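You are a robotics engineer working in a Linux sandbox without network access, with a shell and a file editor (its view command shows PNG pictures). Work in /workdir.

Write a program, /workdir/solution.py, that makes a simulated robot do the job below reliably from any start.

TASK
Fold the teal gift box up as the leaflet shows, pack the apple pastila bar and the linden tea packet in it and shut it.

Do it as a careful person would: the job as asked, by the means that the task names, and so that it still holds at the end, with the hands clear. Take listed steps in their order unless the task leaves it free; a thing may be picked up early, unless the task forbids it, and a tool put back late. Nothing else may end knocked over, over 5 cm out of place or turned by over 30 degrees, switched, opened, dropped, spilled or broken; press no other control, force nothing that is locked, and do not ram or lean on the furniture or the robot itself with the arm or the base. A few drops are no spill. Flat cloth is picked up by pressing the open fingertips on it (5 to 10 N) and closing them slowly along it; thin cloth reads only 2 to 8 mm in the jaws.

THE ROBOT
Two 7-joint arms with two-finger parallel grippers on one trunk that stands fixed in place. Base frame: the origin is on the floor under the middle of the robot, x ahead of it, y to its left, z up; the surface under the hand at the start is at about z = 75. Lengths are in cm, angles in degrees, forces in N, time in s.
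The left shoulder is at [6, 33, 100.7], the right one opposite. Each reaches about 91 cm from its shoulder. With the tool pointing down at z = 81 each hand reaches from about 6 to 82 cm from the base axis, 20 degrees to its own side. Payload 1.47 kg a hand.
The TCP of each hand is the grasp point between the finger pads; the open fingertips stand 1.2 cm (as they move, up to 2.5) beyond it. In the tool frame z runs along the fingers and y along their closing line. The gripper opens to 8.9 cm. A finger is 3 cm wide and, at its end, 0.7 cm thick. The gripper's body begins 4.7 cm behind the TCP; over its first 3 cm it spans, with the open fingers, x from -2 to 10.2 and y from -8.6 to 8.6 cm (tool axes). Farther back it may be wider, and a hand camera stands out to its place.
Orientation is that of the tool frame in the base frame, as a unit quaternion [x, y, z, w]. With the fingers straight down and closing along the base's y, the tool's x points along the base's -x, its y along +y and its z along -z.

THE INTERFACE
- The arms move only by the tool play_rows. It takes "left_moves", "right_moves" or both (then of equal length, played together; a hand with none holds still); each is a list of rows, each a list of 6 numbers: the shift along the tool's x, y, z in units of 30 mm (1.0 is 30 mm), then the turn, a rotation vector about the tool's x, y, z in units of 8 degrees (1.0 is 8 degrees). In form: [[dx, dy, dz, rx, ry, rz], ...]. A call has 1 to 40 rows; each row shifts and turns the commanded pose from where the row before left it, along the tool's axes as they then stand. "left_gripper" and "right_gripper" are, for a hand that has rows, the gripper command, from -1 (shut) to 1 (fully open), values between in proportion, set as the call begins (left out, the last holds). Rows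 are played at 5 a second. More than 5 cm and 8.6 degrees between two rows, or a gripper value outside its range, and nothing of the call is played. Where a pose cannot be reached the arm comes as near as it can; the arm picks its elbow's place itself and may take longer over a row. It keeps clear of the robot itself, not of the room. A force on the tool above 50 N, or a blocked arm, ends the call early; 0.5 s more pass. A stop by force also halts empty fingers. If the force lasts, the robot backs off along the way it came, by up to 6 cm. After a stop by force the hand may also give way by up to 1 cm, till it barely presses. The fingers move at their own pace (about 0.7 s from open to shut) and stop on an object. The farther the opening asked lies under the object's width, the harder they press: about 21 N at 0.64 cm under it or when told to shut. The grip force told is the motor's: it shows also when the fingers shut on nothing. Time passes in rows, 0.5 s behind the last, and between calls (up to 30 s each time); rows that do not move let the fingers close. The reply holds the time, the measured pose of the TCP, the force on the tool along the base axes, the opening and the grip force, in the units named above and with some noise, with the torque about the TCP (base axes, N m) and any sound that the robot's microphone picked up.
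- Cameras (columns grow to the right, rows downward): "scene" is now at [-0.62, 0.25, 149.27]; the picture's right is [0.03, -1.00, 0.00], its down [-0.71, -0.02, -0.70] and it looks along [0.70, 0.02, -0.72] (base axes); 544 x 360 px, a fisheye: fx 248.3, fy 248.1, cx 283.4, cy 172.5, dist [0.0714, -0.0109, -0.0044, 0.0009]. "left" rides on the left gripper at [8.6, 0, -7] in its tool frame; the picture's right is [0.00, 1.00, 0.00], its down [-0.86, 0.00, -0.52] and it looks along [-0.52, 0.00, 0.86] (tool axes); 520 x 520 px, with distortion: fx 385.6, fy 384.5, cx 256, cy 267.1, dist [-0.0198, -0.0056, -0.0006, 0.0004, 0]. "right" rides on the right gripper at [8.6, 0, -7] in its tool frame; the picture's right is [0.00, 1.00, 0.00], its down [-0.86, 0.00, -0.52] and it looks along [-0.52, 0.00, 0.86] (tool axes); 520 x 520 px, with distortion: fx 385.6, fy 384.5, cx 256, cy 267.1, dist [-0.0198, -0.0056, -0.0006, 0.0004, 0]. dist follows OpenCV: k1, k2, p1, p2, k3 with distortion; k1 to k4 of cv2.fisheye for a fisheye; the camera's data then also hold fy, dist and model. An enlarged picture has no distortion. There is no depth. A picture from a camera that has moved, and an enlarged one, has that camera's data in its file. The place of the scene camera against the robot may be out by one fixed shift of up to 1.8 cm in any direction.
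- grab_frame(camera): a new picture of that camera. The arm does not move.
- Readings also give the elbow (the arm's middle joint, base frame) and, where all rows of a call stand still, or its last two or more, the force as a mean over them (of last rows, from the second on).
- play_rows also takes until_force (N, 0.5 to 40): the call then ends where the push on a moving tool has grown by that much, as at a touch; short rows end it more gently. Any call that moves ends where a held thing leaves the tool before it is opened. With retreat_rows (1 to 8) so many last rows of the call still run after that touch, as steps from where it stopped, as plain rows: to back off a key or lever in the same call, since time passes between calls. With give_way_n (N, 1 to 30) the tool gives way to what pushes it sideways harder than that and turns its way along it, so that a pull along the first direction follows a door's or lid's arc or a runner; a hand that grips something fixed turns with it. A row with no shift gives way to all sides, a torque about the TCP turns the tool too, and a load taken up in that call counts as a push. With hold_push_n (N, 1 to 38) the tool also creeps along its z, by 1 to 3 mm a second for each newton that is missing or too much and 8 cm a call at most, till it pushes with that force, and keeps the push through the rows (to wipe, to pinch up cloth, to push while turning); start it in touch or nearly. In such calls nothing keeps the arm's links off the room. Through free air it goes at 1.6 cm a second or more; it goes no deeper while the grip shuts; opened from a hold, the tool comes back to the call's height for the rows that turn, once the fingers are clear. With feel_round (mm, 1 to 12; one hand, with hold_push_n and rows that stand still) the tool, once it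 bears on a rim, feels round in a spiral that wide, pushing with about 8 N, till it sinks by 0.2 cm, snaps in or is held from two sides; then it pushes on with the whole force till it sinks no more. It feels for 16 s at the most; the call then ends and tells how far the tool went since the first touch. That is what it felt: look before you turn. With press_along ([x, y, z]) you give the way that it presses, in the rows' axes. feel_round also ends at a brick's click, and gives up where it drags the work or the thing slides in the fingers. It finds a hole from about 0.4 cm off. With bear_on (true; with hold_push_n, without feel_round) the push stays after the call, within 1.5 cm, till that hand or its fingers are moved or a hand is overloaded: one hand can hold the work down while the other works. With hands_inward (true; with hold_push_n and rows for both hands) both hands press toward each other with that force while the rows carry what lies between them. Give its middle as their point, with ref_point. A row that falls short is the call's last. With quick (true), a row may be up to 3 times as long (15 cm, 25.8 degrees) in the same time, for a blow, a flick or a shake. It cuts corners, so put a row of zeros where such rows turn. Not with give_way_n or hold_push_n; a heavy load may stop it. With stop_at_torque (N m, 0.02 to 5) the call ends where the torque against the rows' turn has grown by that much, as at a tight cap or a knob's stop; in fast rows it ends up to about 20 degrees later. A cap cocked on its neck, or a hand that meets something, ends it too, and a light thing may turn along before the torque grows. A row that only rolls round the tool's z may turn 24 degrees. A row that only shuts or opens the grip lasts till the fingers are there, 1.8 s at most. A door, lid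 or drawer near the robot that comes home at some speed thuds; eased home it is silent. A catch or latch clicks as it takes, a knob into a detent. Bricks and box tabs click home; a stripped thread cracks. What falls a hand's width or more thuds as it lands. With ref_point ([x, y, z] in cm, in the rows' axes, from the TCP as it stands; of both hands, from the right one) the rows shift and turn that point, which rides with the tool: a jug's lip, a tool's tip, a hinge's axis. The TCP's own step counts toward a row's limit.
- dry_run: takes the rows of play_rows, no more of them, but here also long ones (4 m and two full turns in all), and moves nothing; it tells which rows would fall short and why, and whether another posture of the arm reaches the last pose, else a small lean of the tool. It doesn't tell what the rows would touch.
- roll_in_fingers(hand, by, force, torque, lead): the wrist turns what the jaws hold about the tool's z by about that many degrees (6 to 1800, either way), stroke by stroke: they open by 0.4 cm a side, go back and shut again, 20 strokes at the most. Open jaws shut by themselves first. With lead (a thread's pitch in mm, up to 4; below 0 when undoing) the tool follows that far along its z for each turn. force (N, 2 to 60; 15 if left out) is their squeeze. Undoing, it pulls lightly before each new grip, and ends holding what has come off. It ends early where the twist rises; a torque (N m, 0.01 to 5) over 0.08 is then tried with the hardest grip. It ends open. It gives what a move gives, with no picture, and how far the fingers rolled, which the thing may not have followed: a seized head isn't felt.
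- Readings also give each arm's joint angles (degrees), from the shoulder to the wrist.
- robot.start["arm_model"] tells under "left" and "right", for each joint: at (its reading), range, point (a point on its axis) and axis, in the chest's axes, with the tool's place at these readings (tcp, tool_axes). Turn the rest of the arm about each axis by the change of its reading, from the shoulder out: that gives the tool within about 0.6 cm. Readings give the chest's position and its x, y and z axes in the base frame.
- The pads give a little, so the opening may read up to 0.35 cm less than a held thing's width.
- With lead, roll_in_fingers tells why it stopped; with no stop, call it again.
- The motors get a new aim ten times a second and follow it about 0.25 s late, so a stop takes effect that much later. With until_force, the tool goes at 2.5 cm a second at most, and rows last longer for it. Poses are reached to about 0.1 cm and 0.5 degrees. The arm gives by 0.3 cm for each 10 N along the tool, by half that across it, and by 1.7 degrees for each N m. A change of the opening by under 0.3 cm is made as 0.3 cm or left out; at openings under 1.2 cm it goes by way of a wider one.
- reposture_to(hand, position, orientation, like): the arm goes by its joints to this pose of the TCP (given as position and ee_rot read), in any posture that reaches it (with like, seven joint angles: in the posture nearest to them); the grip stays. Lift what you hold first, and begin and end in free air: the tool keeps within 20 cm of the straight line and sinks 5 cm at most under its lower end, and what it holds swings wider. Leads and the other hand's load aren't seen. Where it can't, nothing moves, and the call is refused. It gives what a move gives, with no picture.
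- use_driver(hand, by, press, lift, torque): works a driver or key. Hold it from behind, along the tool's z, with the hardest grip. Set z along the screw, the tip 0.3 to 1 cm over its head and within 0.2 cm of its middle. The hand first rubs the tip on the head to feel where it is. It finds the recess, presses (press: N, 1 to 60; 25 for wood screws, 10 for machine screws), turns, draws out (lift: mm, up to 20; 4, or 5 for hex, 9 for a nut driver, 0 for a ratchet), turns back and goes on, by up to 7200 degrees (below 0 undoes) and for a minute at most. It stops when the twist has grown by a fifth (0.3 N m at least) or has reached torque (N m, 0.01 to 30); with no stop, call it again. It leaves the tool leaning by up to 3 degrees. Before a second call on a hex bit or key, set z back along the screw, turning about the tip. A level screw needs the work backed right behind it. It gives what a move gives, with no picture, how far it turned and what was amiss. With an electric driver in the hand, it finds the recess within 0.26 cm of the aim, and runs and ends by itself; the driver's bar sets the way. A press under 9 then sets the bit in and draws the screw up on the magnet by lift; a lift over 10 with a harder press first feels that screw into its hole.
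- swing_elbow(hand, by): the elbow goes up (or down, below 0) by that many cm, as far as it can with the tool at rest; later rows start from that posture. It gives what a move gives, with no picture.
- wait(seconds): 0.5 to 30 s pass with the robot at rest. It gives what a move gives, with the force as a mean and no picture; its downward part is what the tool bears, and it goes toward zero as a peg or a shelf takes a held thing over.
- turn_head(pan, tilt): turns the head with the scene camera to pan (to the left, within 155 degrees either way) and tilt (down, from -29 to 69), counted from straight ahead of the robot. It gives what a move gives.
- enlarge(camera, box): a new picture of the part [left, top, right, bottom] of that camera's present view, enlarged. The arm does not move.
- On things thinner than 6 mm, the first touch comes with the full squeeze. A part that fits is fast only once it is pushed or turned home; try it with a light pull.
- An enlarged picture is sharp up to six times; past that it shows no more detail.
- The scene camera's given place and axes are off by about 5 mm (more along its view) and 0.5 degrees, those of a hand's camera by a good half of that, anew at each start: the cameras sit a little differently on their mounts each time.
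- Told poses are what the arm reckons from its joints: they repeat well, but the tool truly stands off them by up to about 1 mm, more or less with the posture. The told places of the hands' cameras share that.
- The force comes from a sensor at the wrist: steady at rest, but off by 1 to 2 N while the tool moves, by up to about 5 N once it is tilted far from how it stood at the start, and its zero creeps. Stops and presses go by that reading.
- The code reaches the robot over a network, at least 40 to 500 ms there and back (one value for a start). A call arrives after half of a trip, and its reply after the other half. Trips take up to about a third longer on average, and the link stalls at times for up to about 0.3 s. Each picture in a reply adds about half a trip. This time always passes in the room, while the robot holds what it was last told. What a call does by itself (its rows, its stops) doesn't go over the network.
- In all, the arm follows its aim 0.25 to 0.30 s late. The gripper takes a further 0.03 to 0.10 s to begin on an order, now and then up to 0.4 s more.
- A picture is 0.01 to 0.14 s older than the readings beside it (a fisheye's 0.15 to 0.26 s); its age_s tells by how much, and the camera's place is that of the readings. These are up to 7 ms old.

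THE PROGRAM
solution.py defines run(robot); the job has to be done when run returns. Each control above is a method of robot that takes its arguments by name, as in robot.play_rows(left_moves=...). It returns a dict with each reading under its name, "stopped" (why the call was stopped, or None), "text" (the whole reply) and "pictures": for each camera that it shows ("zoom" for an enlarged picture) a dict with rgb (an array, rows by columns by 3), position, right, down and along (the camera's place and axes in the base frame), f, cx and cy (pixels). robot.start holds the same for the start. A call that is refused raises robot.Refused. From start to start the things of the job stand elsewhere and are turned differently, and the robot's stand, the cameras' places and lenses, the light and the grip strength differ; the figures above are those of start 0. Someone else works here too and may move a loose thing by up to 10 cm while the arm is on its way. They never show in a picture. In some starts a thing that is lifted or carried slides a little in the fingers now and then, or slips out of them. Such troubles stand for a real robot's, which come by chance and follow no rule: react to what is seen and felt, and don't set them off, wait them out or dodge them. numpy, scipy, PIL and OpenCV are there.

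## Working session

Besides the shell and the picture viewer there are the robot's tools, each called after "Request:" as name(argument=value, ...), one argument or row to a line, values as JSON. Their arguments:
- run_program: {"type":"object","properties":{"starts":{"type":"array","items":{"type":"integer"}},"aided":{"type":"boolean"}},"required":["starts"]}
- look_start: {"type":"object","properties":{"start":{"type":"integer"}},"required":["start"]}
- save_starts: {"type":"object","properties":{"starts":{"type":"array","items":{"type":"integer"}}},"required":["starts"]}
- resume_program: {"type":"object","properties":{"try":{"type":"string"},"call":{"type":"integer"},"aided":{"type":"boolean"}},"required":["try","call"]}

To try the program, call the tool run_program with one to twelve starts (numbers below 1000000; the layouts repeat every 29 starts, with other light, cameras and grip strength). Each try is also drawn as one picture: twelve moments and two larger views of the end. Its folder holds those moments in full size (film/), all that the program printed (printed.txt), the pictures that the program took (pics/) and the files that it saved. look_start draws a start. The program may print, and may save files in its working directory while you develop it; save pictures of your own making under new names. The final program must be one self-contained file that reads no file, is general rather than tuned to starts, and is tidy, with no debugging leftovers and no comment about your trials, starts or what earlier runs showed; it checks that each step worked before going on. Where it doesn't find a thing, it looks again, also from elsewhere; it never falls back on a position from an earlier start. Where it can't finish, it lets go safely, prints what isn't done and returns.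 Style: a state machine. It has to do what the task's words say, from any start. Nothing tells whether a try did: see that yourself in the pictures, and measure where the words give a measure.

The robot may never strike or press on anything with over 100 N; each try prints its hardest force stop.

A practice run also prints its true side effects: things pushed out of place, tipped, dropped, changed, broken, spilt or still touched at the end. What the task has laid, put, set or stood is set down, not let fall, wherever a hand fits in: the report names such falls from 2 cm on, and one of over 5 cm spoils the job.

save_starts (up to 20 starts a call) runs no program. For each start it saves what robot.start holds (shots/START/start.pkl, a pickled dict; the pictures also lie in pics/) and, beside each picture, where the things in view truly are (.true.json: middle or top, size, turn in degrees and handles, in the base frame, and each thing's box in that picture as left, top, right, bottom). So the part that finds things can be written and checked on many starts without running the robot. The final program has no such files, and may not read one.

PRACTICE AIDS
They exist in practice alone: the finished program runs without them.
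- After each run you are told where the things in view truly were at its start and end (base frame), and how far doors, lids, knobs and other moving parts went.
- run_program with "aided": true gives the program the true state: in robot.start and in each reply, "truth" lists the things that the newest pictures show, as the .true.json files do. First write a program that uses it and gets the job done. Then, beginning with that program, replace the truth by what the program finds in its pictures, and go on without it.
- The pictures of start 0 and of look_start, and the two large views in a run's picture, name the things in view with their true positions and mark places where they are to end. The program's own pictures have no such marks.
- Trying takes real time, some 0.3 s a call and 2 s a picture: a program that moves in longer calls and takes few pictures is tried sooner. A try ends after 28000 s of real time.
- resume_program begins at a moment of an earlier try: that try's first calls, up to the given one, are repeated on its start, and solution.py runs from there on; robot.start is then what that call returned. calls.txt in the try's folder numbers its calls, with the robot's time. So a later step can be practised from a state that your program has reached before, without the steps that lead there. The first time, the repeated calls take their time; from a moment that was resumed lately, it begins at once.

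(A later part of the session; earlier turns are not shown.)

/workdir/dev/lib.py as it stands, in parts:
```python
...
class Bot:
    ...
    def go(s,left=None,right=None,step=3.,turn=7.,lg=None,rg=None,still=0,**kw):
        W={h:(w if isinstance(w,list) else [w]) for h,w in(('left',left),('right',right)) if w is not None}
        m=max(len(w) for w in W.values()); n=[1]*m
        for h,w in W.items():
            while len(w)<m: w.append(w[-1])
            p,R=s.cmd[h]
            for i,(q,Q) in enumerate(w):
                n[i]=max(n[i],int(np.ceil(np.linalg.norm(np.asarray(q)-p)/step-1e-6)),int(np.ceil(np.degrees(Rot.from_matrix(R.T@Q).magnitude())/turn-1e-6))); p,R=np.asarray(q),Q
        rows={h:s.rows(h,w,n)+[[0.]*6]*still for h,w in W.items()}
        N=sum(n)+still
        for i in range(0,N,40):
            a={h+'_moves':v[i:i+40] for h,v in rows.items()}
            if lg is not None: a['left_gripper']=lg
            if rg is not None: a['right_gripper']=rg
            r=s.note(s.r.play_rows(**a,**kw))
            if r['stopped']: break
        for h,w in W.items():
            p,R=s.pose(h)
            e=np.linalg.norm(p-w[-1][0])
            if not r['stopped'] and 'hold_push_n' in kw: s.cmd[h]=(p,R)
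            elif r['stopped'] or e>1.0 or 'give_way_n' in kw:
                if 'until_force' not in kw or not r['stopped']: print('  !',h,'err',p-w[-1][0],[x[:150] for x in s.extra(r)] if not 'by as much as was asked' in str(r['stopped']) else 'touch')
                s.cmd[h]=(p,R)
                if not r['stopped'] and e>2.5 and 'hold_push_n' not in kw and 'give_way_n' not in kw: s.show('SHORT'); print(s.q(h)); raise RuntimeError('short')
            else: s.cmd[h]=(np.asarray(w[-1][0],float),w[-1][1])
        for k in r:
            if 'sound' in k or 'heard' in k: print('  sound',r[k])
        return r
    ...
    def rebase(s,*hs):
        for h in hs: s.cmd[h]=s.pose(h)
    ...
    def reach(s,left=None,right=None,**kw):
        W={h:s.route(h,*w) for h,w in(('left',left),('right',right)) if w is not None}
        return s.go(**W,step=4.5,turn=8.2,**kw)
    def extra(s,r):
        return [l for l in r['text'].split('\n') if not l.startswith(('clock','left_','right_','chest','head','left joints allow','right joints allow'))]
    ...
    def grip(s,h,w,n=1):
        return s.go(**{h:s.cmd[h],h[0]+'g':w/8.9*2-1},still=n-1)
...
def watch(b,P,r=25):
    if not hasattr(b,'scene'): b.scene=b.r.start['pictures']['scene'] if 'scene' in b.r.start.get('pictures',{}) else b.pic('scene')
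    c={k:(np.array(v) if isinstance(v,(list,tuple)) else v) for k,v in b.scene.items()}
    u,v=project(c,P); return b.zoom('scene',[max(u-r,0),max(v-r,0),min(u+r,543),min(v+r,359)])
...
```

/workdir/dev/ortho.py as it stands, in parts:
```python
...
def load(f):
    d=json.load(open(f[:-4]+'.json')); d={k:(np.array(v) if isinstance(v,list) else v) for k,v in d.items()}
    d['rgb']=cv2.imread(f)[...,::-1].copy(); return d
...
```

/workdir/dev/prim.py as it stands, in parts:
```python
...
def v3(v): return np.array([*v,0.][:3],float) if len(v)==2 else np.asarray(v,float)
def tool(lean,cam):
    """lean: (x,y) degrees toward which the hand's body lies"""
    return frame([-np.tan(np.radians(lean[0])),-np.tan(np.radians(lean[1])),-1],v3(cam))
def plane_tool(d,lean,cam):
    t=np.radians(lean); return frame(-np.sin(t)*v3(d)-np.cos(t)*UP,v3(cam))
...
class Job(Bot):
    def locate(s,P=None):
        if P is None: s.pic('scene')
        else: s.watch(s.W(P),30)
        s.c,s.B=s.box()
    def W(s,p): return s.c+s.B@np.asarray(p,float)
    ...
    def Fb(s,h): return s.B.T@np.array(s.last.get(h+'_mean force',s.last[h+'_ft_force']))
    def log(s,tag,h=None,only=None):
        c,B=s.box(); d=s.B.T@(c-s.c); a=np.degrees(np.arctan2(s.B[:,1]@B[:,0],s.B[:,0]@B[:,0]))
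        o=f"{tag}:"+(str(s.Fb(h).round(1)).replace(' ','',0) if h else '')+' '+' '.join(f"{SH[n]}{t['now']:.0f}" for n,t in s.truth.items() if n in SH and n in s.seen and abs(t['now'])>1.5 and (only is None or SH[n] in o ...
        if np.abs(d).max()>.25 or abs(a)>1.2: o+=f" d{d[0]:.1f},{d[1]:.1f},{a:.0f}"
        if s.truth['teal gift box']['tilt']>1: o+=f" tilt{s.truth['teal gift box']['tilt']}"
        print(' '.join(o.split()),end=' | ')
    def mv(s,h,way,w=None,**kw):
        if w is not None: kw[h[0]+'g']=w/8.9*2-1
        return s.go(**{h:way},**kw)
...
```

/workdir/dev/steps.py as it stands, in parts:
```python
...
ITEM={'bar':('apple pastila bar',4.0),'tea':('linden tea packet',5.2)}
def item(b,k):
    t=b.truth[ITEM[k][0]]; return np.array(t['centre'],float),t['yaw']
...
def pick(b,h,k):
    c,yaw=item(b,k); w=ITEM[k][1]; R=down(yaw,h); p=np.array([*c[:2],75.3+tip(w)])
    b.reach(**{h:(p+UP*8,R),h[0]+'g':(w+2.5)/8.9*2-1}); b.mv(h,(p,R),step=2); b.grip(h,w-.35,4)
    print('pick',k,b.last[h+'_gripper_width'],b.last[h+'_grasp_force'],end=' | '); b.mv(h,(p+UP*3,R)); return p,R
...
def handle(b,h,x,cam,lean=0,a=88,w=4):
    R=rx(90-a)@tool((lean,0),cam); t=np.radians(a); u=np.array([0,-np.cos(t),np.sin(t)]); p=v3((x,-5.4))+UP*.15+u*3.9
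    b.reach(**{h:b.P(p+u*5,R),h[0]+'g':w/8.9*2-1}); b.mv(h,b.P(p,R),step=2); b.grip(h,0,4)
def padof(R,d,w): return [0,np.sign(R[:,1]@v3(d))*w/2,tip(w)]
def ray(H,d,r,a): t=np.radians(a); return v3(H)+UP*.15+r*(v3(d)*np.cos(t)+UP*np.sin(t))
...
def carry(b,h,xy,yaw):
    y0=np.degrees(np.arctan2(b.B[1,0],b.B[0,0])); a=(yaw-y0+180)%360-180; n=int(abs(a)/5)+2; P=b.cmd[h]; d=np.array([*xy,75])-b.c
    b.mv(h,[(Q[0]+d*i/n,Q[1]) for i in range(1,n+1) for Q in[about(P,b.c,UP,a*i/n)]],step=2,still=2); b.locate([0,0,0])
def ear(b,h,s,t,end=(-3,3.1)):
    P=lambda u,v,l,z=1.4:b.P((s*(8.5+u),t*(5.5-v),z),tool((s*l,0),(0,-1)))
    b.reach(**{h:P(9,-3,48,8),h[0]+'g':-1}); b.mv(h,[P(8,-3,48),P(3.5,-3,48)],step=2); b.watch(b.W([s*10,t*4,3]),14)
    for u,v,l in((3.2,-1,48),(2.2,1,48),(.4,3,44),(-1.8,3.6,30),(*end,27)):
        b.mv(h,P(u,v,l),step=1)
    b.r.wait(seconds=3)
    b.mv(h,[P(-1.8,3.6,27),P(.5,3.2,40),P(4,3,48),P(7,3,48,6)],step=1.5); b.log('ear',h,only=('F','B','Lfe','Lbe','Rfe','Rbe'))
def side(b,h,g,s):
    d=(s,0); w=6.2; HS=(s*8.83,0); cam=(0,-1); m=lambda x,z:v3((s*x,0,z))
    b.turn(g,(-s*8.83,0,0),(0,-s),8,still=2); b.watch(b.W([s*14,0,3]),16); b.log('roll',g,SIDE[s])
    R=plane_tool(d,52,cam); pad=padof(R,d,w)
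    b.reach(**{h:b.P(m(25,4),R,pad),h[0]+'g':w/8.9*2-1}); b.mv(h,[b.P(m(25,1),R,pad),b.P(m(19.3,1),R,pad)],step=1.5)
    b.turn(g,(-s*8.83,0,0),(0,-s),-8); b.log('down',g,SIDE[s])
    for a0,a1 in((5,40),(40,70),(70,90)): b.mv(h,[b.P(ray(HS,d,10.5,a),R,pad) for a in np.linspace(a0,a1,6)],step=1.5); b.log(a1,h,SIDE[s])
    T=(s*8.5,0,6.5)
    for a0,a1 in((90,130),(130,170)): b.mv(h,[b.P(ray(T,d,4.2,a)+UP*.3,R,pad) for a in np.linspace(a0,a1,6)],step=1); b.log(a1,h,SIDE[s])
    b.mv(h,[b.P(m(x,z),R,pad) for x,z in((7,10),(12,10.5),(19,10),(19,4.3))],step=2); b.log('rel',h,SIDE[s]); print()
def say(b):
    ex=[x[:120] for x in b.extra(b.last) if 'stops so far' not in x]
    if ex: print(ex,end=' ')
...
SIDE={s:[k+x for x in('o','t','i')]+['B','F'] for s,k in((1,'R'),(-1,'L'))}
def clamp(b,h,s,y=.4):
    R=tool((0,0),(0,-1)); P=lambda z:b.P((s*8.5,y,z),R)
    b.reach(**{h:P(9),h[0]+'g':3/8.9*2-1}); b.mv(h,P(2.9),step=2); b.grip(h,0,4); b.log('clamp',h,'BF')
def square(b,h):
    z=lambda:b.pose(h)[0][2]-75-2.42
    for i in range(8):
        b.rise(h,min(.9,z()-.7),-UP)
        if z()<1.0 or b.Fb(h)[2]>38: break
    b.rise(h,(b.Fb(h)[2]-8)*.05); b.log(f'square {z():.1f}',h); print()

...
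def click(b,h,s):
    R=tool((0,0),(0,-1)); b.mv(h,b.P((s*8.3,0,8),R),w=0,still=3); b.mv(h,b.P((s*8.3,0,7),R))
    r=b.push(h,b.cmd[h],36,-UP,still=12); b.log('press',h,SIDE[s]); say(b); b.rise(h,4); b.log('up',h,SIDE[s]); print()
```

```bash
cd /workdir; sed -n 158,181p runs/044_start17/calls.txt | tr '\n' ';'; python - <<'E'
s=open('dev/steps.py').read()
i=s.index('def side('); j=s.index('def say')
s=s[:i]+'''def wingup(b,h,g,s):
    d=(s,0); w=6.2; HS=(s*8.83,0); cam=(0,-1); m=lambda x,z:v3((s*x,0,z))
    b.turn(g,(-s*8.83,0,0),(0,-s),8,still=2); b.watch(b.W([s*14,0,3]),16); b.log('roll',g,SIDE[s])
    R=plane_tool(d,52,cam); pad=padof(R,d,w)
    b.reach(**{h:b.P(m(25,4),R,pad),h[0]+'g':w/8.9*2-1}); b.mv(h,[b.P(m(25,1),R,pad),b.P(m(19.3,1),R,pad)],step=1.5)
    b.turn(g,(-s*8.83,0,0),(0,-s),-8)
    b.mv(h,[b.P(ray(HS,d,10.5,a),R,pad) for a in np.linspace(5,90,14)],step=1.5); b.log(90,h,SIDE[s])
    b.mv(h,[b.P(m(14,10),R,pad),b.P(m(22,8),R,pad)],step=2); b.log('rel',h,SIDE[s])
def rollin(b,h,g,s,sq=True):
    d=(s,0); cam=(0,-1); w=3.5
    def P(x,z,l,w=w):
        R=plane_tool(d,l,cam); return b.P(v3((s*x,0,z)),R,padof(R,d,w))
    b.mv(h,P(21,5,52),w=w,still=2); b.mv(h,[P(17,4,52),P(12,5.3,52)],step=1.5); b.log('up',h,SIDE[s])
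    for x,z,l in((10,5.6,52),(9.2,5.6,45),(9.1,5.5,28),(9.1,5.3,12)):
        b.mv(h,P(x,z,l),step=.4,turn=3,still=2); b.log(l,h,SIDE[s])
    if sq: square(b,g); b.log('sq',h,SIDE[s])
    for x,z,l in((9.1,5,0),(9.1,4.2,0),(9.1,2.8,0)):
        b.mv(h,P(x,z,l),step=.4,turn=3,still=2); b.log(z,h,SIDE[s])
    for w in(2.5,1.6,0):
        b.mv(h,P(9.0,2.8,0,max(w,1)),w=w,step=.3,still=3); b.log(w,h,SIDE[s]); say(b)
    b.grip(h,3,4); b.rise(h,6); b.log('open',h,only=SIDE[s])
'''+s[j:]
open('dev/steps.py','w').write(s)
E
cat > solution.py <<'E'
import sys,os
sys.path.insert(0,'/workdir/dev')
from steps import *
def run(robot):
    b=Job(robot); L,h='left','right'; s=1
    b.locate(); b.locate([0,0,0]); b.rebase(L,h)
    wingup(b,h,L,1); rollin(b,h,L,1); click(b,h,1)
E
```

```text
158 296.9 s play_rows;159 298.2 s play_rows;160 299.4 s play_rows;161 300.7 s play_rows;162 302.6 s play_rows;163 306.2 s wait;164 309.0 s play_rows;165 310.1 s play_rows;166 311.1 s play_rows;167 312.2 s play_rows;168 313.2 s play_rows;169 314.3 s play_rows;170 315.4 s play_rows;171 316.4 s play_rows;172 316.5 s enlarge;173 318.0 s play_rows;174 318.1 s enlarge;175 320.8 s play_rows;176 322.6 s play_rows;177 323.7 s play_rows;178 325.6 s play_rows;179 327.4 s play_rows;180 329.3 s play_rows;181 331.1 s play_rows;
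```

Request:
resume_program(
  try="runs/044_start17",
  call=164,
  aided=true,
)

```text
start 17: the program ran to its end; ended at 363 s after 33 calls; force stops 4, the hardest at 56 N; side effects: gift left front ear is still touched; gift left back ear is still touched; gift right inner is still touched; picture: runs/050_start17/film.png
truly, at the start (base frame, cm): teal gift box middle [52.0, -4.1, 75.1], turned 12.0 degrees; apple pastila bar middle [50.9, 31.6, 75.9], turned -148.0 degrees; teal gift box inside top [52.0, -3.7, 75.3], turned 12.0 degrees; linden tea packet middle [53.2, -26.8, 75.9], turned 124.0 degrees; teal gift box left front ear middle [43.1, -14.5, 75.1], turned to -0.0 degrees (shut 90.0, open 0.0); teal gift box lid middle [48.6, 12.5, 75.1], turned to -0.0 degrees (shut 90.0, open 0.0); teal gift box left lid wing middle [38.8, 10.5, 75.1], turned to 0.0 degrees (shut 90.0, open 0.0); teal gift box tuck flap middle [47.0, 20.4, 75.1], turned to -0.0 degrees (shut 90.0, open 0.0); teal gift box left wall top middle [36.9, -7.2, 75.1], turned to 0.0 degrees (shut 90.0, open 0.0); teal gift box left outer wall middle [40.3, -6.5, 75.1], turned to -0.0 degrees (shut 90.0, open 0.0); teal gift box left inner wall middle [33.5, -7.9, 75.1], turned to 0.0 degrees (shut 90.0, open 0.0); teal gift box back wall middle [50.3, 4.3, 75.1], turned to -0.0 degrees (shut 90.0, open 0.0); teal gift box front wall middle [53.7, -12.4, 75.1], turned to 0.0 degrees (shut 90.0, open 0.0); teal gift box left back ear middle [39.7, 2.0, 75.1], turned to 0.0 degrees (shut 90.0, open 0.0); teal gift box right lid wing middle [58.5, 14.5, 75.1], turned to 0.0 degrees (shut 90.0, open 0.0); teal gift box right back ear middle [61.0, 6.3, 75.1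], turned to 0.0 degrees (shut 90.0, open 0.0)
truly, at the end (base frame, cm): teal gift box middle [52.6, -0.4, 75.1], turned -91.0 degrees; apple pastila bar middle [51.9, 45.1, 75.9], turned -148.0 degrees; teal gift box inside top [53.0, -0.4, 75.3], turned -91.0 degrees; teal gift box left back ear middle [55.5, 8.1, 78.1], turned to 91.0 degrees (shut 90.0, open 0.0); teal gift box left front ear middle [49.8, 8.1, 78.1], turned to 91.3 degrees (shut 90.0, open 0.0); teal gift box right inner wall middle [52.4, -11.2, 81.9], turned to 16.9 degrees (shut 90.0, open 0.0); teal gift box left outer wall middle [52.7, 11.6, 75.2], turned to 0.4 degrees (shut 90.0, open 0.0); teal gift box right lid wing middle [59.7, -10.5, 86.2], turned to 0.2 degrees (shut 90.0, open 0.0); teal gift box right wall top middle [52.4, -13.7, 79.6], turned to 81.6 degrees (shut 90.0, open 0.0); teal gift box right back ear middle [55.4, -9.0, 78.1], turned to 88.2 degrees (shut 90.0, open 0.0); teal gift box right front ear middle [49.6, -8.9, 78.1], turned to 88.0 degrees (shut 90.0, open 0.0); teal gift box right outer wall middle [52.4, -11.6, 77.2], turned to 41.2 degrees (shut 90.0, open 0.0); teal gift box back wall middle [57.8, -0.4, 78.3], turned to 92.5 degrees (shut 90.0, open 0.0); teal gift box front wall middle [47.3, -0.3, 78.3], turned to 92.5 degrees (shut 90.0, open 0.0); teal gift box left inner wall middle [52.8, 18.5, 75.3], turned to 0.1 degrees (shut 90.0, open 0.0); teal gift box lid middle [59.8, -0.4, 86.2], turned to -26.8 degrees (shut 90.0, open 0.0)
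truly, parts that move: teal gift box left front ear turns from 90 (shut) to 0 (open) degrees: -0 at the start, -0 to 100.4 on the way, 91.3 at the end; teal gift box lid turns from 90 (shut) to 0 (open) degrees: -0 at the start, -26.9 to -0 on the way, -26.8 at the end; teal gift box left lid wing turns from 90 (shut) to 0 (open) degrees: 0 at the start, 0 to 0.3 on the way, 0.3 at the end; teal gift box tuck flap turns from 90 (shut) to 0 (open) degrees: -0 at the start, -0 to -0 on the way, -0 at the end; teal gift box left wall top turns from 90 (shut) to 0 (open) degrees: 0 at the start, 0 to 0.6 on the way, 0.6 at the end; teal gift box left outer wall turns from 90 (shut) to 0 (open) degrees: -0 at the start, -0 to 7 on the way, 0.4 at the end; teal gift box left inner wall turns from 90 (shut) to 0 (open) degrees: 0 at the start, 0 to 0.1 on the way, 0.1 at the end; teal gift box back wall turns from 90 (shut) to 0 (open) degrees: -0 at the start, -0 to 92.6 on the way, 92.5 at the end
roll:[0.9 0.3 0.5] B73 F89 tilt7 | 90:[ 0.8 -0.1 -0.5] Ri5 Ro86 B73 F89 Rt6 | rel:[-0.1 -0.2 -0.3] Ro39 B73 F89 | up:[ 0.7 -0.1 -0.2] Ro60 B73 F89 | 52:[ 2.2 -0.3 1.8] Ri-5 Ro76 B73 F89 Rt-6 | 45:[2. 0.4 2. ] Ri-7 Ro85 B73 F89 Rt-8 | 28:[0.9 0.5 2.4] Ro87 B73 F89 | 12:[0.2 0.2 5.7] Ri10 Ro88 B73 F89 Rt10 | square 0.9:[-0.7 0.6 8.8] Lbe92 Lfe92 Ri8 Ro90 Rbe90 B92 F92 Rfe90 Rt8 d0.0,0.1,-2 | 
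sq:[0.2 0.5 5.2] Ri8 Ro90 B92 F92 Rt8 d0.0,0.1,-2 | 5:[-0.3 -0.1 9.4] Ri17 Ro90 B92 F92 Rt14 d0.0,0.1,-2 |   ! right err [0.11 0.21 1.16] []
4.2:[ 0.3 -7.7 23.4] Ri23 Ro90 B92 F92 Rt11 d0.0,0.1,-2 |   ! right err [ 0.22 -0.    2.36] ['stops so far: 1, the hardest at 56 N', 'stopped in row 6 (right hand): the force on the tool passed its limit at 56 N (the readings are from after the stop); the commanded pose is now the me']
2.8:[ 0.8 -0.3 2.2] Ri36 Ro86 B92 F92 Rt6 d0.1,0.2,-2 |   ! right err [0.45 0.04 2.88] ['stops so far: 2, the hardest at 56 N', 'stopped in row 8 (right hand): the force on the tool passed its limit at 54 N (the readings are from after the stop); the commanded pose is now the me']
2.5:[ 2.8 -3.4 6.2] Ri27 Ro90 B92 F92 d-0.0,0.4,-1 | ['stopped in row 8 (right hand): the force on the tool passed its limit at 54 N (the readings are from after the stop); th']   ! right err [0.59 0.12 3.12] ['stops so far: 3, the hardest at 56 N', 'stopped in row 9 (right hand): the force on the tool passed its limit at 54 N (the readings are from after the stop); the commanded pose is now the me']
1.6:[ 1.5 -3.4 6.5] Ri23 Ro90 B92 F92 Rt-2 d-0.1,0.5,-1 | ['stopped in row 9 (right hand): the force on the tool passed its limit at 54 N (the readings are from after the stop); th']   ! right err [0.65 0.3  3.19] ['stops so far: 4, the hardest at 56 N', 'stopped in row 10 (right hand): the force on the tool passed its limit at 55 N (the readings are from after the stop); the commanded pose is now the m']
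0:[ 1.4 -3.3 5.4] Ri21 Ro90 B92 F92 Rt-3 d-0.1,0.6,-1 | ['stopped in row 10 (right hand): the force on the tool passed its limit at 55 N (the readings are from after the stop); t'] open:[ 0.1 0.1 -0.3] Ri20 Ro77 B92 F92 Rt2 d-0.0,0.6,-1 | press:[ 9.2 -7.8 27.7] Ri18 Ro28 B92 F92 Rt106 d-0.3,0.5,-1 | up:[2.8 2.4 2.7] Ri17 Ro41 B92 F92 Rt82 d-0.3,0.5,-1 |
```

```bash
cd /workdir; python - <<'E'
s=open('dev/steps.py').read()
s=s.replace("""    b.mv(h,[b.P(m(14,10),R,pad),b.P(m(22,8),R,pad)],step=2); b.log('rel',h,SIDE[s])
def rollin""","""    b.mv(h,[b.P(ray((s*8.5,0,6.5),d,4.2,a)+UP*.3,R,pad) for a in np.linspace(90,165,11)],step=1); b.log(165,h,SIDE[s])
    b.mv(h,[b.P(m(x,z),R,pad) for x,z in((7,10),(12,10.5),(21,10))],step=2); b.log('rel',h,SIDE[s]); print()
def rollin""")
s=s.replace("[P(17,4,52),P(12,5.3,52)]","[P(17,4.6,52),P(12,5.3,52)]")
s=s.replace("""        b.mv(h,P(x,z,l),step=.4,turn=3,still=2); b.log(z,h,SIDE[s])
    for w in""","""        b.mv(h,P(x,z,l),step=.4,turn=3,still=2); b.log(z,h,SIDE[s]); assert b.Fb(h)[2]<25
    for w in""")
open('dev/steps.py','w').write(s)
s=open('dev/lib.py').read()
s=s.replace("[x[:150] for x in s.extra(r)]","[x[:110] for x in s.extra(r) if 'so far' not in x]")
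open('dev/lib.py','w').write(s)
E
```

```text
(no output)
```

Request:
resume_program(
  try="runs/044_start17",
  call=164,
  aided=true,
)

```text
start 17: the program ran to its end; ended at 367 s after 37 calls; force stops 1, the hardest at 50 N; side effects: gift left front ear is still touched; gift left back ear is still touched; gift right inner is still touched; picture: runs/051_start17/film.png
truly, at the start (base frame, cm): teal gift box middle [52.0, -4.1, 75.1], turned 12.0 degrees; apple pastila bar middle [50.9, 31.6, 75.9], turned -148.0 degrees; teal gift box inside top [52.0, -3.7, 75.3], turned 12.0 degrees; linden tea packet middle [53.2, -26.8, 75.9], turned 124.0 degrees; teal gift box left front ear middle [43.1, -14.5, 75.1], turned to -0.0 degrees (shut 90.0, open 0.0); teal gift box lid middle [48.6, 12.5, 75.1], turned to -0.0 degrees (shut 90.0, open 0.0); teal gift box left lid wing middle [38.8, 10.5, 75.1], turned to 0.0 degrees (shut 90.0, open 0.0); teal gift box tuck flap middle [47.0, 20.4, 75.1], turned to -0.0 degrees (shut 90.0, open 0.0); teal gift box left wall top middle [36.9, -7.2, 75.1], turned to 0.0 degrees (shut 90.0, open 0.0); teal gift box left outer wall middle [40.3, -6.5, 75.1], turned to -0.0 degrees (shut 90.0, open 0.0); teal gift box left inner wall middle [33.5, -7.9, 75.1], turned to 0.0 degrees (shut 90.0, open 0.0); teal gift box back wall middle [50.3, 4.3, 75.1], turned to -0.0 degrees (shut 90.0, open 0.0); teal gift box front wall middle [53.7, -12.4, 75.1], turned to 0.0 degrees (shut 90.0, open 0.0); teal gift box left back ear middle [39.7, 2.0, 75.1], turned to 0.0 degrees (shut 90.0, open 0.0); teal gift box right lid wing middle [58.5, 14.5, 75.1], turned to 0.0 degrees (shut 90.0, open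 0.0); teal gift box right back ear middle [61.0, 6.3, 75.1], turned to 0.0 degrees (shut 90.0, open 0.0)
truly, at the end (base frame, cm): teal gift box middle [52.5, -1.1, 75.1], turned -90.0 degrees; apple pastila bar middle [51.9, 45.1, 75.9], turned -148.0 degrees; teal gift box inside top [52.9, -1.1, 75.3], turned -90.0 degrees; linden tea packet middle [53.0, -40.0, 75.9], turned 124.0 degrees; teal gift box left back ear middle [55.4, 7.4, 78.1], turned to 91.0 degrees (shut 90.0, open 0.0); teal gift box left front ear middle [49.6, 7.4, 78.1], turned to 91.2 degrees (shut 90.0, open 0.0); teal gift box right inner wall middle [52.4, -11.3, 82.3], turned to 30.7 degrees (shut 90.0, open 0.0); teal gift box left outer wall middle [52.5, 10.9, 75.2], turned to 0.6 degrees (shut 90.0, open 0.0); teal gift box left wall top middle [52.6, 14.4, 75.2], turned to 0.4 degrees (shut 90.0, open 0.0); teal gift box right wall top middle [52.4, -13.9, 80.2], turned to 64.9 degrees (shut 90.0, open 0.0); teal gift box right lid wing middle [59.8, -11.1, 86.2], turned to 0.2 degrees (shut 90.0, open 0.0); teal gift box right front ear middle [49.5, -9.6, 78.1], turned to 87.9 degrees (shut 90.0, open 0.0); teal gift box right back ear middle [55.4, -9.7, 78.1], turned to 87.9 degrees (shut 90.0, open 0.0); teal gift box right outer wall middle [52.4, -12.0, 77.5], turned to 48.3 degrees (shut 90.0, open 0.0); teal gift box back wall middle [57.8, -1.1, 78.3], turned to 92.1 degrees (shut 90.0, open 0.0); teal gift box front wall middle [47.2, -1.0, 78.3], turned to 92.1 degrees (shut 90.0, open 0.0)
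truly, parts that move: teal gift box left front ear turns from 90 (shut) to 0 (open) degrees: -0 at the start, -0 to 99.4 on the way, 91.2 at the end; teal gift box lid turns from 90 (shut) to 0 (open) degrees: -0 at the start, -26.9 to -0 on the way, -26.9 at the end; teal gift box left lid wing turns from 90 (shut) to 0 (open) degrees: 0 at the start, 0 to 0 on the way, 0 at the end; teal gift box tuck flap turns from 90 (shut) to 0 (open) degrees: -0 at the start, -0 to -0 on the way, -0 at the end; teal gift box left wall top turns from 90 (shut) to 0 (open) degrees: 0 at the start, 0 to 0.4 on the way, 0.4 at the end; teal gift box left outer wall turns from 90 (shut) to 0 (open) degrees: -0 at the start, -0 to 7.2 on the way, 0.6 at the end; teal gift box left inner wall turns from 90 (shut) to 0 (open) degrees: 0 at the start, 0 to 0.1 on the way, 0.1 at the end; teal gift box back wall turns from 90 (shut) to 0 (open) degrees: -0 at the start, -0 to 92.1 on the way, 92.1 at the end
roll:[0.8 0.3 0.5] B73 F89 tilt8 | 90:[ 0.7 -0. -0.6] Ri5 Ro86 B73 F89 Rt6 | 165:[ 1.8 -0.1 2.1] Ri16 Ro90 B73 F89 Rt60 | rel:[-0.4 -0.1 -0.1] Ri3 Ro47 B73 F89 Rt28 | 
up:[ 0.6 -0. 0.1] Ri4 Ro79 B73 F89 Rt30 | 52:[ 0.6 -0. -0.2] Ri4 Ro90 B73 F89 Rt32 | 45:[1.5 0. 1. ] Ri8 Ro90 B73 F89 Rt46 | 28:[1.8 0.3 2.9] Ri16 Ro90 B73 F89 Rt61 | 12:[0.4 0.5 4.2] Ri34 Ro90 B73 F89 Rt67 | square 0.8:[-2.6 0.5 9.5] Lbe92 Lfe93 Ri28 Ro90 Rbe90 B91 F91 Rfe90 Rt71 d0.2,0.3,-2 | 
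sq:[ 3. -0.2 2.2] Ri28 Ro90 B91 F91 Rt71 d0.2,0.3,-2 | 5:[3.6 0.5 3.7] Ri31 Ro90 B91 F91 Rt84 d0.2,0.3,-2 | 4.2:[ 4. -0. 5.] Ri33 Ro90 B91 F91 Rt91 d0.2,0.3,-2 | 2.8:[ 3.7 -0.3 5. ] Ri40 Ro90 B91 F91 Rt99 d0.2,0.3,-2 | 2.5:[3.4 1.5 3.2] Ri52 Ro90 B91 F91 Rt99 d0.2,0.3,-2 | 1.6:[0.9 2.7 2.4] Ri61 Ro90 B91 F91 Rt98 d0.2,0.3,-2 | 0:[-0.6 3.1 3.6] Ri70 Ro89 B91 F91 Rt93 d0.2,0.3,-2 | open:[-0.5 0.1 -0.4] Ri36 Ro52 B92 F92 Rt57 d0.4,0.3,-2 | press:[ 7.4 -13. 30. ] Ri30 Ro35 B92 F92 Rt92 d0.4,0.4,-1 | up:[0.7 2.1 1.4] Ri31 Ro48 B92 F92 Rt65 d0.4,0.4,-1 |
```

```bash
cd /workdir; sed -n 178,202p runs/051_start17/calls.txt | tr '\n' ';'; cat > solution.py <<'E'
import sys,os
sys.path.insert(0,'/workdir/dev')
from steps import *
def run(robot):
    b=Job(robot); L,h='left','right'; s=1
    b.locate(); b.locate([0,0,0]); b.rebase(L,h); b.watch(b.W([9,0,4]),14); b.log('s',h,SIDE[s])
    d=(s,0); cam=(0,-1)
    def P(x,z,l,w):
        R=plane_tool(d,l,cam); return b.P(v3((s*x,0,z)),R,padof(R,d,w))
    b.mv(h,P(9.05,1.0,0,3.5),w=3.5,step=.4,still=2); b.log('low',h,SIDE[s])
    for w in(2.7,2.0,1.5,0):
        b.mv(h,P(9.05,1.0,0,max(w,1)),w=w,step=.3,still=4); b.log(f"{w}:{b.last[h+'_gripper_width']},{b.last[h+'_grasp_force']}",h,SIDE[s]); say(b)
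    b.grip(h,3,4); b.log('open',h,only=SIDE[s]); b.grip(h,0,5); b.log(f"again {b.last[h+'_gripper_width']}",h,only=SIDE[s]); b.pic(h)
    b.grip(h,3,4); b.rise(h,7); b.log('up',h,only=SIDE[s]); print()
    if b.truth['right outer wall']['now']>85: click(b,h,1)
E
```

```text
178 331.4 s play_rows;179 333.0 s play_rows;180 335.3 s play_rows;181 337.5 s play_rows;182 338.6 s play_rows;183 339.7 s play_rows;184 340.7 s play_rows;185 341.8 s play_rows;186 342.8 s play_rows;187 343.9 s play_rows;188 344.9 s play_rows;189 346.0 s play_rows;190 347.9 s play_rows;191 349.3 s play_rows;192 351.2 s play_rows;193 352.8 s play_rows;194 354.5 s play_rows;195 356.2 s play_rows;196 358.2 s play_rows;197 359.7 s play_rows;198 361.2 s play_rows;199 362.0 s play_rows;200 365.3 s play_rows;201 366.5 s play_rows;
```

Request:
resume_program(
  try="runs/051_start17",
  call=192,
  aided=true,
)

```text
start 17: the program ran to its end; ended at 375 s after 18 calls; force stops 1, the hardest at 50 N; side effects: gift left front ear is still touched; gift left back ear is still touched; picture: runs/052_start17/film.png
truly, at the start (base frame, cm): teal gift box middle [52.0, -4.1, 75.1], turned 12.0 degrees; apple pastila bar middle [50.9, 31.6, 75.9], turned -148.0 degrees; teal gift box inside top [52.0, -3.7, 75.3], turned 12.0 degrees; linden tea packet middle [53.2, -26.8, 75.9], turned 124.0 degrees; teal gift box left front ear middle [43.1, -14.5, 75.1], turned to -0.0 degrees (shut 90.0, open 0.0); teal gift box lid middle [48.6, 12.5, 75.1], turned to -0.0 degrees (shut 90.0, open 0.0); teal gift box left lid wing middle [38.8, 10.5, 75.1], turned to 0.0 degrees (shut 90.0, open 0.0); teal gift box tuck flap middle [47.0, 20.4, 75.1], turned to -0.0 degrees (shut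 90.0, open 0.0); teal gift box left wall top middle [36.9, -7.2, 75.1], turned to 0.0 degrees (shut 90.0, open 0.0); teal gift box left outer wall middle [40.3, -6.5, 75.1], turned to -0.0 degrees (shut 90.0, open 0.0); teal gift box left inner wall middle [33.5, -7.9, 75.1], turned to 0.0 degrees (shut 90.0, open 0.0); teal gift box back wall middle [50.3, 4.3, 75.1], turned to -0.0 degrees (shut 90.0, open 0.0); teal gift box front wall middle [53.7, -12.4, 75.1], turned to 0.0 degrees (shut 90.0, open 0.0); teal gift box left back ear middle [39.7, 2.0, 75.1], turned to 0.0 degrees (shut 90.0, open 0.0); teal gift box right lid wing middle [58.5, 14.5, 75.1], turned to 0.0 degrees (shut 90.0, open 0.0); teal gift box right back ear middle [61.0, 6.3, 75.1], turned to 0.0 degrees (shut 90.0, open 0.0)
truly, at the end (base frame, cm): teal gift box middle [52.4, -1.0, 75.1], turned -91.0 degrees; apple pastila bar middle [51.9, 45.1, 75.9], turned -148.0 degrees; teal gift box inside top [52.8, -1.0, 75.3], turned -91.0 degrees; teal gift box left back ear middle [55.5, 7.4, 78.1], turned to 91.6 degrees (shut 90.0, open 0.0); teal gift box left front ear middle [49.6, 7.5, 78.1], turned to 91.9 degrees (shut 90.0, open 0.0); teal gift box right wall top middle [52.3, -9.4, 81.4], turned to 93.1 degrees (shut 90.0, open 0.0); teal gift box left outer wall middle [52.6, 11.0, 75.2], turned to 0.6 degrees (shut 90.0, open 0.0); teal gift box left wall top middle [52.7, 14.5, 75.2], turned to 0.4 degrees (shut 90.0, open 0.0); teal gift box right inner wall middle [52.3, -9.1, 78.3], turned to 86.2 degrees (shut 90.0, open 0.0); teal gift box right outer wall middle [52.3, -9.8, 78.3], turned to 90.0 degrees (shut 90.0, open 0.0); teal gift box right lid wing middle [59.8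, -11.1, 86.2], turned to 0.2 degrees (shut 90.0, open 0.0); teal gift box back wall middle [57.8, -1.0, 78.3], turned to 91.2 degrees (shut 90.0, open 0.0); teal gift box front wall middle [47.1, -0.9, 78.3], turned to 91.2 degrees (shut 90.0, open 0.0); teal gift box left inner wall middle [52.7, 17.9, 75.3], turned to 0.1 degrees (shut 90.0, open 0.0); teal gift box lid middle [60.0, -1.1, 86.2], turned to -26.9 degrees (shut 90.0, open 0.0); teal gift box tuck flap middle [63.4, -1.1, 93.4], turned to 1.0 degrees (shut 90.0, open 0.0)
truly, parts that move: teal gift box left front ear turns from 90 (shut) to 0 (open) degrees: -0 at the start, -0 to 99.4 on the way, 91.9 at the end; teal gift box lid turns from 90 (shut) to 0 (open) degrees: -0 at the start, -26.9 to -0 on the way, -26.9 at the end; teal gift box left lid wing turns from 90 (shut) to 0 (open) degrees: 0 at the start, 0 to 0 on the way, 0 at the end; teal gift box tuck flap turns from 90 (shut) to 0 (open) degrees: -0 at the start, -0 to 1 on the way, 1 at the end; teal gift box left wall top turns from 90 (shut) to 0 (open) degrees: 0 at the start, 0 to 0.4 on the way, 0.4 at the end; teal gift box left outer wall turns from 90 (shut) to 0 (open) degrees: -0 at the start, -0 to 7.2 on the way, 0.6 at the end; teal gift box left inner wall turns from 90 (shut) to 0 (open) degrees: 0 at the start, 0 to 0.1 on the way, 0.1 at the end; teal gift box back wall turns from 90 (shut) to 0 (open) degrees: -0 at the start, -0 to 91.3 on the way, 91.2 at the end
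s:[ 3.7 -0.2 5. ] Ro90 B91 F91 | low:[2.3 0.6 3.3] Ro90 B91 F91 | 2.7:2.88,5.0:[1.2 2.1 1.4] Ro90 B91 F91 | 2.0:2.45,11.0:[0.2 1.6 3.2] Ro89 B91 F91 | 1.5:1.99,13.2:[0.2 0.1 3.9] Ro89 B91 F91 | 0:0.91,27.7:[ 3.5 -0.1 4. ] Ro90 B91 F91 | open:[ 0.3 -0. 0.4] Ro90 B91 F91 | again 0.91:[ 2.1 -0.2 -0. ] Ro90 B91 F91 | up:[-0.4 0.1 -0.5] Ri107 Ro90 B91 F91 Rt72 | 
  sound click, click
press:[ 1.1 -13.1 30. ] Ri86 Ro90 B91 F91 Rt94 | ['heard: click, click'] up:[-0.3 -0.2 -0.3] Ri86 Ro90 B91 F91 Rt93 |
```

```bash
cd /workdir
python - <<'E'
s=open('dev/steps.py').read()
i=s.index("    for x,z,l in((9.1,5,0),(9.1,4.2,0)"); j=s.index('def say')
s=s[:i]+'''    b.mv(h,[P(9.1,5,0),P(9.1,2.8,0),P(9.05,1,0)],step=.4,turn=3,still=2); b.log('low',h,SIDE[s])
    for w in(2.4,1.5,0): b.mv(h,P(9.05,1,0,max(w,1)),w=w,step=.3,still=4)
    b.log(f"sq {b.last[h+'_gripper_width']}",h,SIDE[s])
    b.grip(h,3,4); b.rise(h,7); b.log('open',h,only=SIDE[s])
def wall(b,h,s,lean=0,y=0):
    R=tool((0,-lean),(0,-1)); ax=-R[:,2]; p=v3((s*8.5,y,2.5))
    b.reach(**{h:b.P(p+ax*7,R),h[0]+'g':3.5/8.9*2-1}); b.mv(h,b.P(p,R),step=2); b.grip(h,0,4)
def put(b,h,k,p,cam):
    c,yaw=item(b,k); P,R=pick(b,h,k); w=ITEM[k][1]; b.mv(h,(P+UP*12,R))
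    R=tool((0,0),cam); Q=lambda z:b.P((p[0],p[1],z),R,[0,0,tip(w)])
    b.reach(**{h:Q(11)}); b.mv(h,Q(p[2]+1.2),step=1.5); b.mv(h,Q(p[2]-.3),step=.2,until_force=3); b.log(f'put {b.loc(h)[2]:.1f}',h); say(b)
    b.grip(h,w+.7,4); b.rise(h,10)
'''+s[j:]
open('dev/steps.py','w').write(s)
E
tail -1 runs/052_start17/calls.txt; python -c "
import pickle;s=pickle.load(open('shots/17/start.pkl','rb'));print(s['arm_model']['left']['range'],s['arm_model']['right']['range'])"
cat > solution.py <<'E'
import sys,os
sys.path.insert(0,'/workdir/dev')
from steps import *
def run(robot):
    b=Job(robot); L,R='left','right'
    b.locate(); b.locate([0,0,0]); b.rebase(L,R)
    b.grip(L,3,3); b.rise(L,8); wall(b,R,1); b.locate([0,0,0])
    wingup(b,L,R,-1); rollin(b,L,R,-1,False); click(b,L,-1)
    b.grip(R,3,3); b.park(R,(40,-45,105),8); b.park(L,(40,30,105)); b.locate(); b.log('free')
    put(b,R,'tea',(0,.2,.6),(0,-1)); b.park(R,(40,-45,105)); b.locate()
    put(b,L,'bar',(0,0,2.4),(-1,0)); b.pic(L); b.park(L); b.locate([0,0,3]); b.log('end')
E
```

```text
210 375.1 s play_rows
[[-175.0, 175.0], [-116.0, 118.0], [-175.0, 175.0], [-3.0, 181.0], [-175.0, 175.0], [-95.0, 178.0], [-175.0, 175.0]] [[-175.0, 175.0], [-116.0, 118.0], [-175.0, 175.0], [-3.0, 181.0], [-175.0, 175.0], [-95.0, 178.0], [-175.0, 175.0]]
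```

Request:
resume_program(
  try="runs/052_start17",
  call=210,
  aided=true,
)

```text
start 17: the program crashed; ended at 424 s after 25 calls; force stops 0; side effects: gift right side is still touched; gift right inner is still touched; gift left inner is still touched; picture: runs/053_start17/film.png
truly, at the start (base frame, cm): teal gift box middle [52.0, -4.1, 75.1], turned 12.0 degrees; apple pastila bar middle [50.9, 31.6, 75.9], turned -148.0 degrees; teal gift box inside top [52.0, -3.7, 75.3], turned 12.0 degrees; linden tea packet middle [53.2, -26.8, 75.9], turned 124.0 degrees; teal gift box left front ear middle [43.1, -14.5, 75.1], turned to -0.0 degrees (shut 90.0, open 0.0); teal gift box lid middle [48.6, 12.5, 75.1], turned to -0.0 degrees (shut 90.0, open 0.0); teal gift box left lid wing middle [38.8, 10.5, 75.1], turned to 0.0 degrees (shut 90.0, open 0.0); teal gift box tuck flap middle [47.0, 20.4, 75.1], turned to -0.0 degrees (shut 90.0, open 0.0); teal gift box left wall top middle [36.9, -7.2, 75.1], turned to 0.0 degrees (shut 90.0, open 0.0); teal gift box left outer wall middle [40.3, -6.5, 75.1], turned to -0.0 degrees (shut 90.0, open 0.0); teal gift box left inner wall middle [33.5, -7.9, 75.1], turned to 0.0 degrees (shut 90.0, open 0.0); teal gift box back wall middle [50.3, 4.3, 75.1], turned to -0.0 degrees (shut 90.0, open 0.0); teal gift box front wall middle [53.7, -12.4, 75.1], turned to 0.0 degrees (shut 90.0, open 0.0); teal gift box left back ear middle [39.7, 2.0, 75.1], turned to 0.0 degrees (shut 90.0, open 0.0); teal gift box right lid wing middle [58.5, 14.5, 75.1], turned to 0.0 degrees (shut 90.0, open 0.0); teal gift box right back ear middle [61.0, 6.3, 75.1], turned to 0.0 degrees (shut 90.0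, open 0.0)
truly, at the end (base frame, cm): teal gift box middle [52.6, -1.0, 75.2], turned -91.0 degrees; teal gift box inside top [53.0, -1.0, 75.3], turned -91.0 degrees; teal gift box right wall top middle [52.5, -9.5, 81.4], turned to 93.4 degrees (shut 90.0, open 0.0); teal gift box left wall top middle [52.8, 7.4, 81.4], turned to 98.7 degrees (shut 90.0, open 0.0); teal gift box right outer wall middle [52.5, -9.8, 78.3], turned to 89.6 degrees (shut 90.0, open 0.0); teal gift box right inner wall middle [52.5, -9.2, 78.3], turned to 87.1 degrees (shut 90.0, open 0.0); teal gift box right front ear middle [49.6, -9.5, 78.1], turned to 89.5 degrees (shut 90.0, open 0.0); teal gift box left inner wall middle [52.7, 4.3, 80.1], turned to 13.7 degrees (shut 90.0, open 0.0); teal gift box left outer wall middle [52.8, 7.8, 78.3], turned to 90.3 degrees (shut 90.0, open 0.0); teal gift box left front ear middle [49.8, 7.5, 78.1], turned to 90.5 degrees (shut 90.0, open 0.0); teal gift box left back ear middle [55.7, 7.5, 78.1], turned to 89.8 degrees (shut 90.0, open 0.0); teal gift box front wall middle [47.3, -0.9, 78.3], turned to 91.1 degrees (shut 90.0, open 0.0); teal gift box back wall middle [58.0, -1.1, 78.3], turned to 91.1 degrees (shut 90.0, open 0.0); teal gift box lid middle [60.2, -1.1, 86.2], turned to -26.9 degrees (shut 90.0, open 0.0); teal gift box tuck flap middle [63.7, -1.2, 93.4], turned to 0.9 degrees (shut 90.0, open 0.0); gift box leaflet middle [88.9, 6.2, 88.3], turned -105.0 degrees
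truly, parts that move: teal gift box left front ear turns from 90 (shut) to 0 (open) degrees: -0 at the start, -0 to 92.5 on the way, 90.5 at the end; teal gift box lid turns from 90 (shut) to 0 (open) degrees: -0 at the start, -26.9 to -0 on the way, -26.9 at the end; teal gift box left lid wing turns from 90 (shut) to 0 (open) degrees: 0 at the start, 0 to 0 on the way, 0 at the end; teal gift box tuck flap turns from 90 (shut) to 0 (open) degrees: -0 at the start, -0 to 0.9 on the way, 0.9 at the end; teal gift box left wall top turns from 90 (shut) to 0 (open) degrees: 0 at the start, 0 to 98.7 on the way, 98.7 at the end; teal gift box left outer wall turns from 90 (shut) to 0 (open) degrees: -0 at the start, -0 to 90.4 on the way, 90.3 at the end; teal gift box left inner wall turns from 90 (shut) to 0 (open) degrees: 0 at the start, 0 to 13.7 on the way, 13.7 at the end; teal gift box back wall turns from 90 (shut) to 0 (open) degrees: -0 at the start, -0 to 91.2 on the way, 91.1 at the end
roll:[-0.2 0.2 -0.1] B91 F91 tilt8 | 90:[-0.7 0.5 0. ] Lo86 Lt6 B91 F91 Li5 | 165:[-1. 0.3 1.7] Lo90 Lt64 B91 F91 Li12 | rel:[0.5 0.5 0.4] Lo47 Lt30 B91 F91 | 
up:[-0.5 0.5 0.5] Lo77 Lt32 B91 F91 | 52:[-0.5 0.4 0.5] Lo89 Lt33 B91 F91 | 45:[-1.5 0.6 1. ] Lo90 Lt48 B91 F91 Li5 | 28:[-1.2 0.3 2.2] Lo90 Lt68 B91 F91 Li9 | 12:[ 0. -0.3 2.3] Lo90 Lt91 B91 F91 Li8 |   ! left err [-0.03  0.29  4.27] ['left hand out of reach, approached as far as the arm can: row 4 (row 4: the arm would meet the other arm; shor']
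SHORT t 423.5 | l [52.65  6.63 82.7 ] F [-0.2 -0.1  3.2] w 3.53 g 0.3 | r [52.35 -9.55 79.92] F [-0.5  0.  -0.4] w 0.96 g 28.0
[ 84.4  42.5 -65.  110.5  50.3  58.2 175.4]
Traceback (most recent call last):
  File "solution.py", line 8, in run
    wingup(b,L,R,-1); rollin(b,L,R,-1,False); click(b,L,-1)
                      ~~~~~~^^^^^^^^^^^^^^^^
  File "/workdir/dev/steps.py", line 65, in rollin
    b.mv(h,[P(9.1,5,0),P(9.1,2.8,0),P(9.05,1,0)],step=.4,turn=3,still=2); b.log('low',h,SIDE[s])
    ~~~~^^^^^^^^^^^^^^^^^^^^^^^^^^^^^^^^^^^^^^^^^^^^^^^^^^^^^^^^^^^^^^^^
  File "/workdir/dev/prim.py", line 30, in mv
    return s.go(**{h:way},**kw)
           ~~~~^^^^^^^^^^^^^^^^
  File "/workdir/dev/lib.py", line 60, in go
    if not r['stopped'] and e>2.5 and 'hold_push_n' not in kw and 'give_way_n' not in kw: s.show('SHORT'); print(s.q(h)); raise RuntimeError('short')
                                                                                                                          ^^^^^^^^^^^^^^^^^^^^^^^^^^^
RuntimeError: short
```

```bash
cd /workdir
cat > solution.py <<'E'
import sys,os
sys.path.insert(0,'/workdir/dev')
from steps import *
def run(robot):
    b=Job(robot); L,R='left','right'; H=v3((0,-5.4))+UP*.15
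    b.locate(); b.locate([0,0,0]); b.rebase(L,R)
    handle(b,R,0,(1,0),a=82); b.turn(R,H,(-1,0),6); carry(b,R,(48,0),90); b.grip(R,4,3); b.rise(R,8); b.locate([0,0,0])
    handle(b,R,-4.5,(-1,0),lean=-15,a=82); b.turn(R,H,(-1,0),6); b.locate([0,0,0]); b.log('h')
    ear(b,L,1,-1); ear(b,L,1,1); b.locate([0,0,0])
    clamp(b,L,1); b.grip(R,3,3); b.rise(R,7); b.locate([0,0,0])
    ear(b,R,-1,-1); b.locate([0,0,0]); ear(b,R,-1,1); print(); b.locate([0,0,0])
    wingup(b,R,L,-1); rollin(b,R,L,-1); print(b.q(L),b.q(R)); click(b,R,-1)
    b.grip(L,3,3); b.rise(L,8); b.locate([0,0,0]); handle(b,R,-4.5,(-1,0),lean=-20,a=89); b.locate([0,0,0])
    wingup(b,L,R,1); rollin(b,L,R,1,False); click(b,L,1)
    b.grip(R,3,3); b.park(R,(40,-45,105),8); b.park(L,(40,30,105)); b.locate(); b.log('free')
    put(b,R,'tea',(0,.2,.6),(0,-1)); b.park(R,(40,-45,105)); b.locate()
    put(b,L,'bar',(0,0,2.4),(1,0)); b.pic(L); b.park(L); b.locate([0,0,3]); b.log('end')
E
```

```text
(no output)
```

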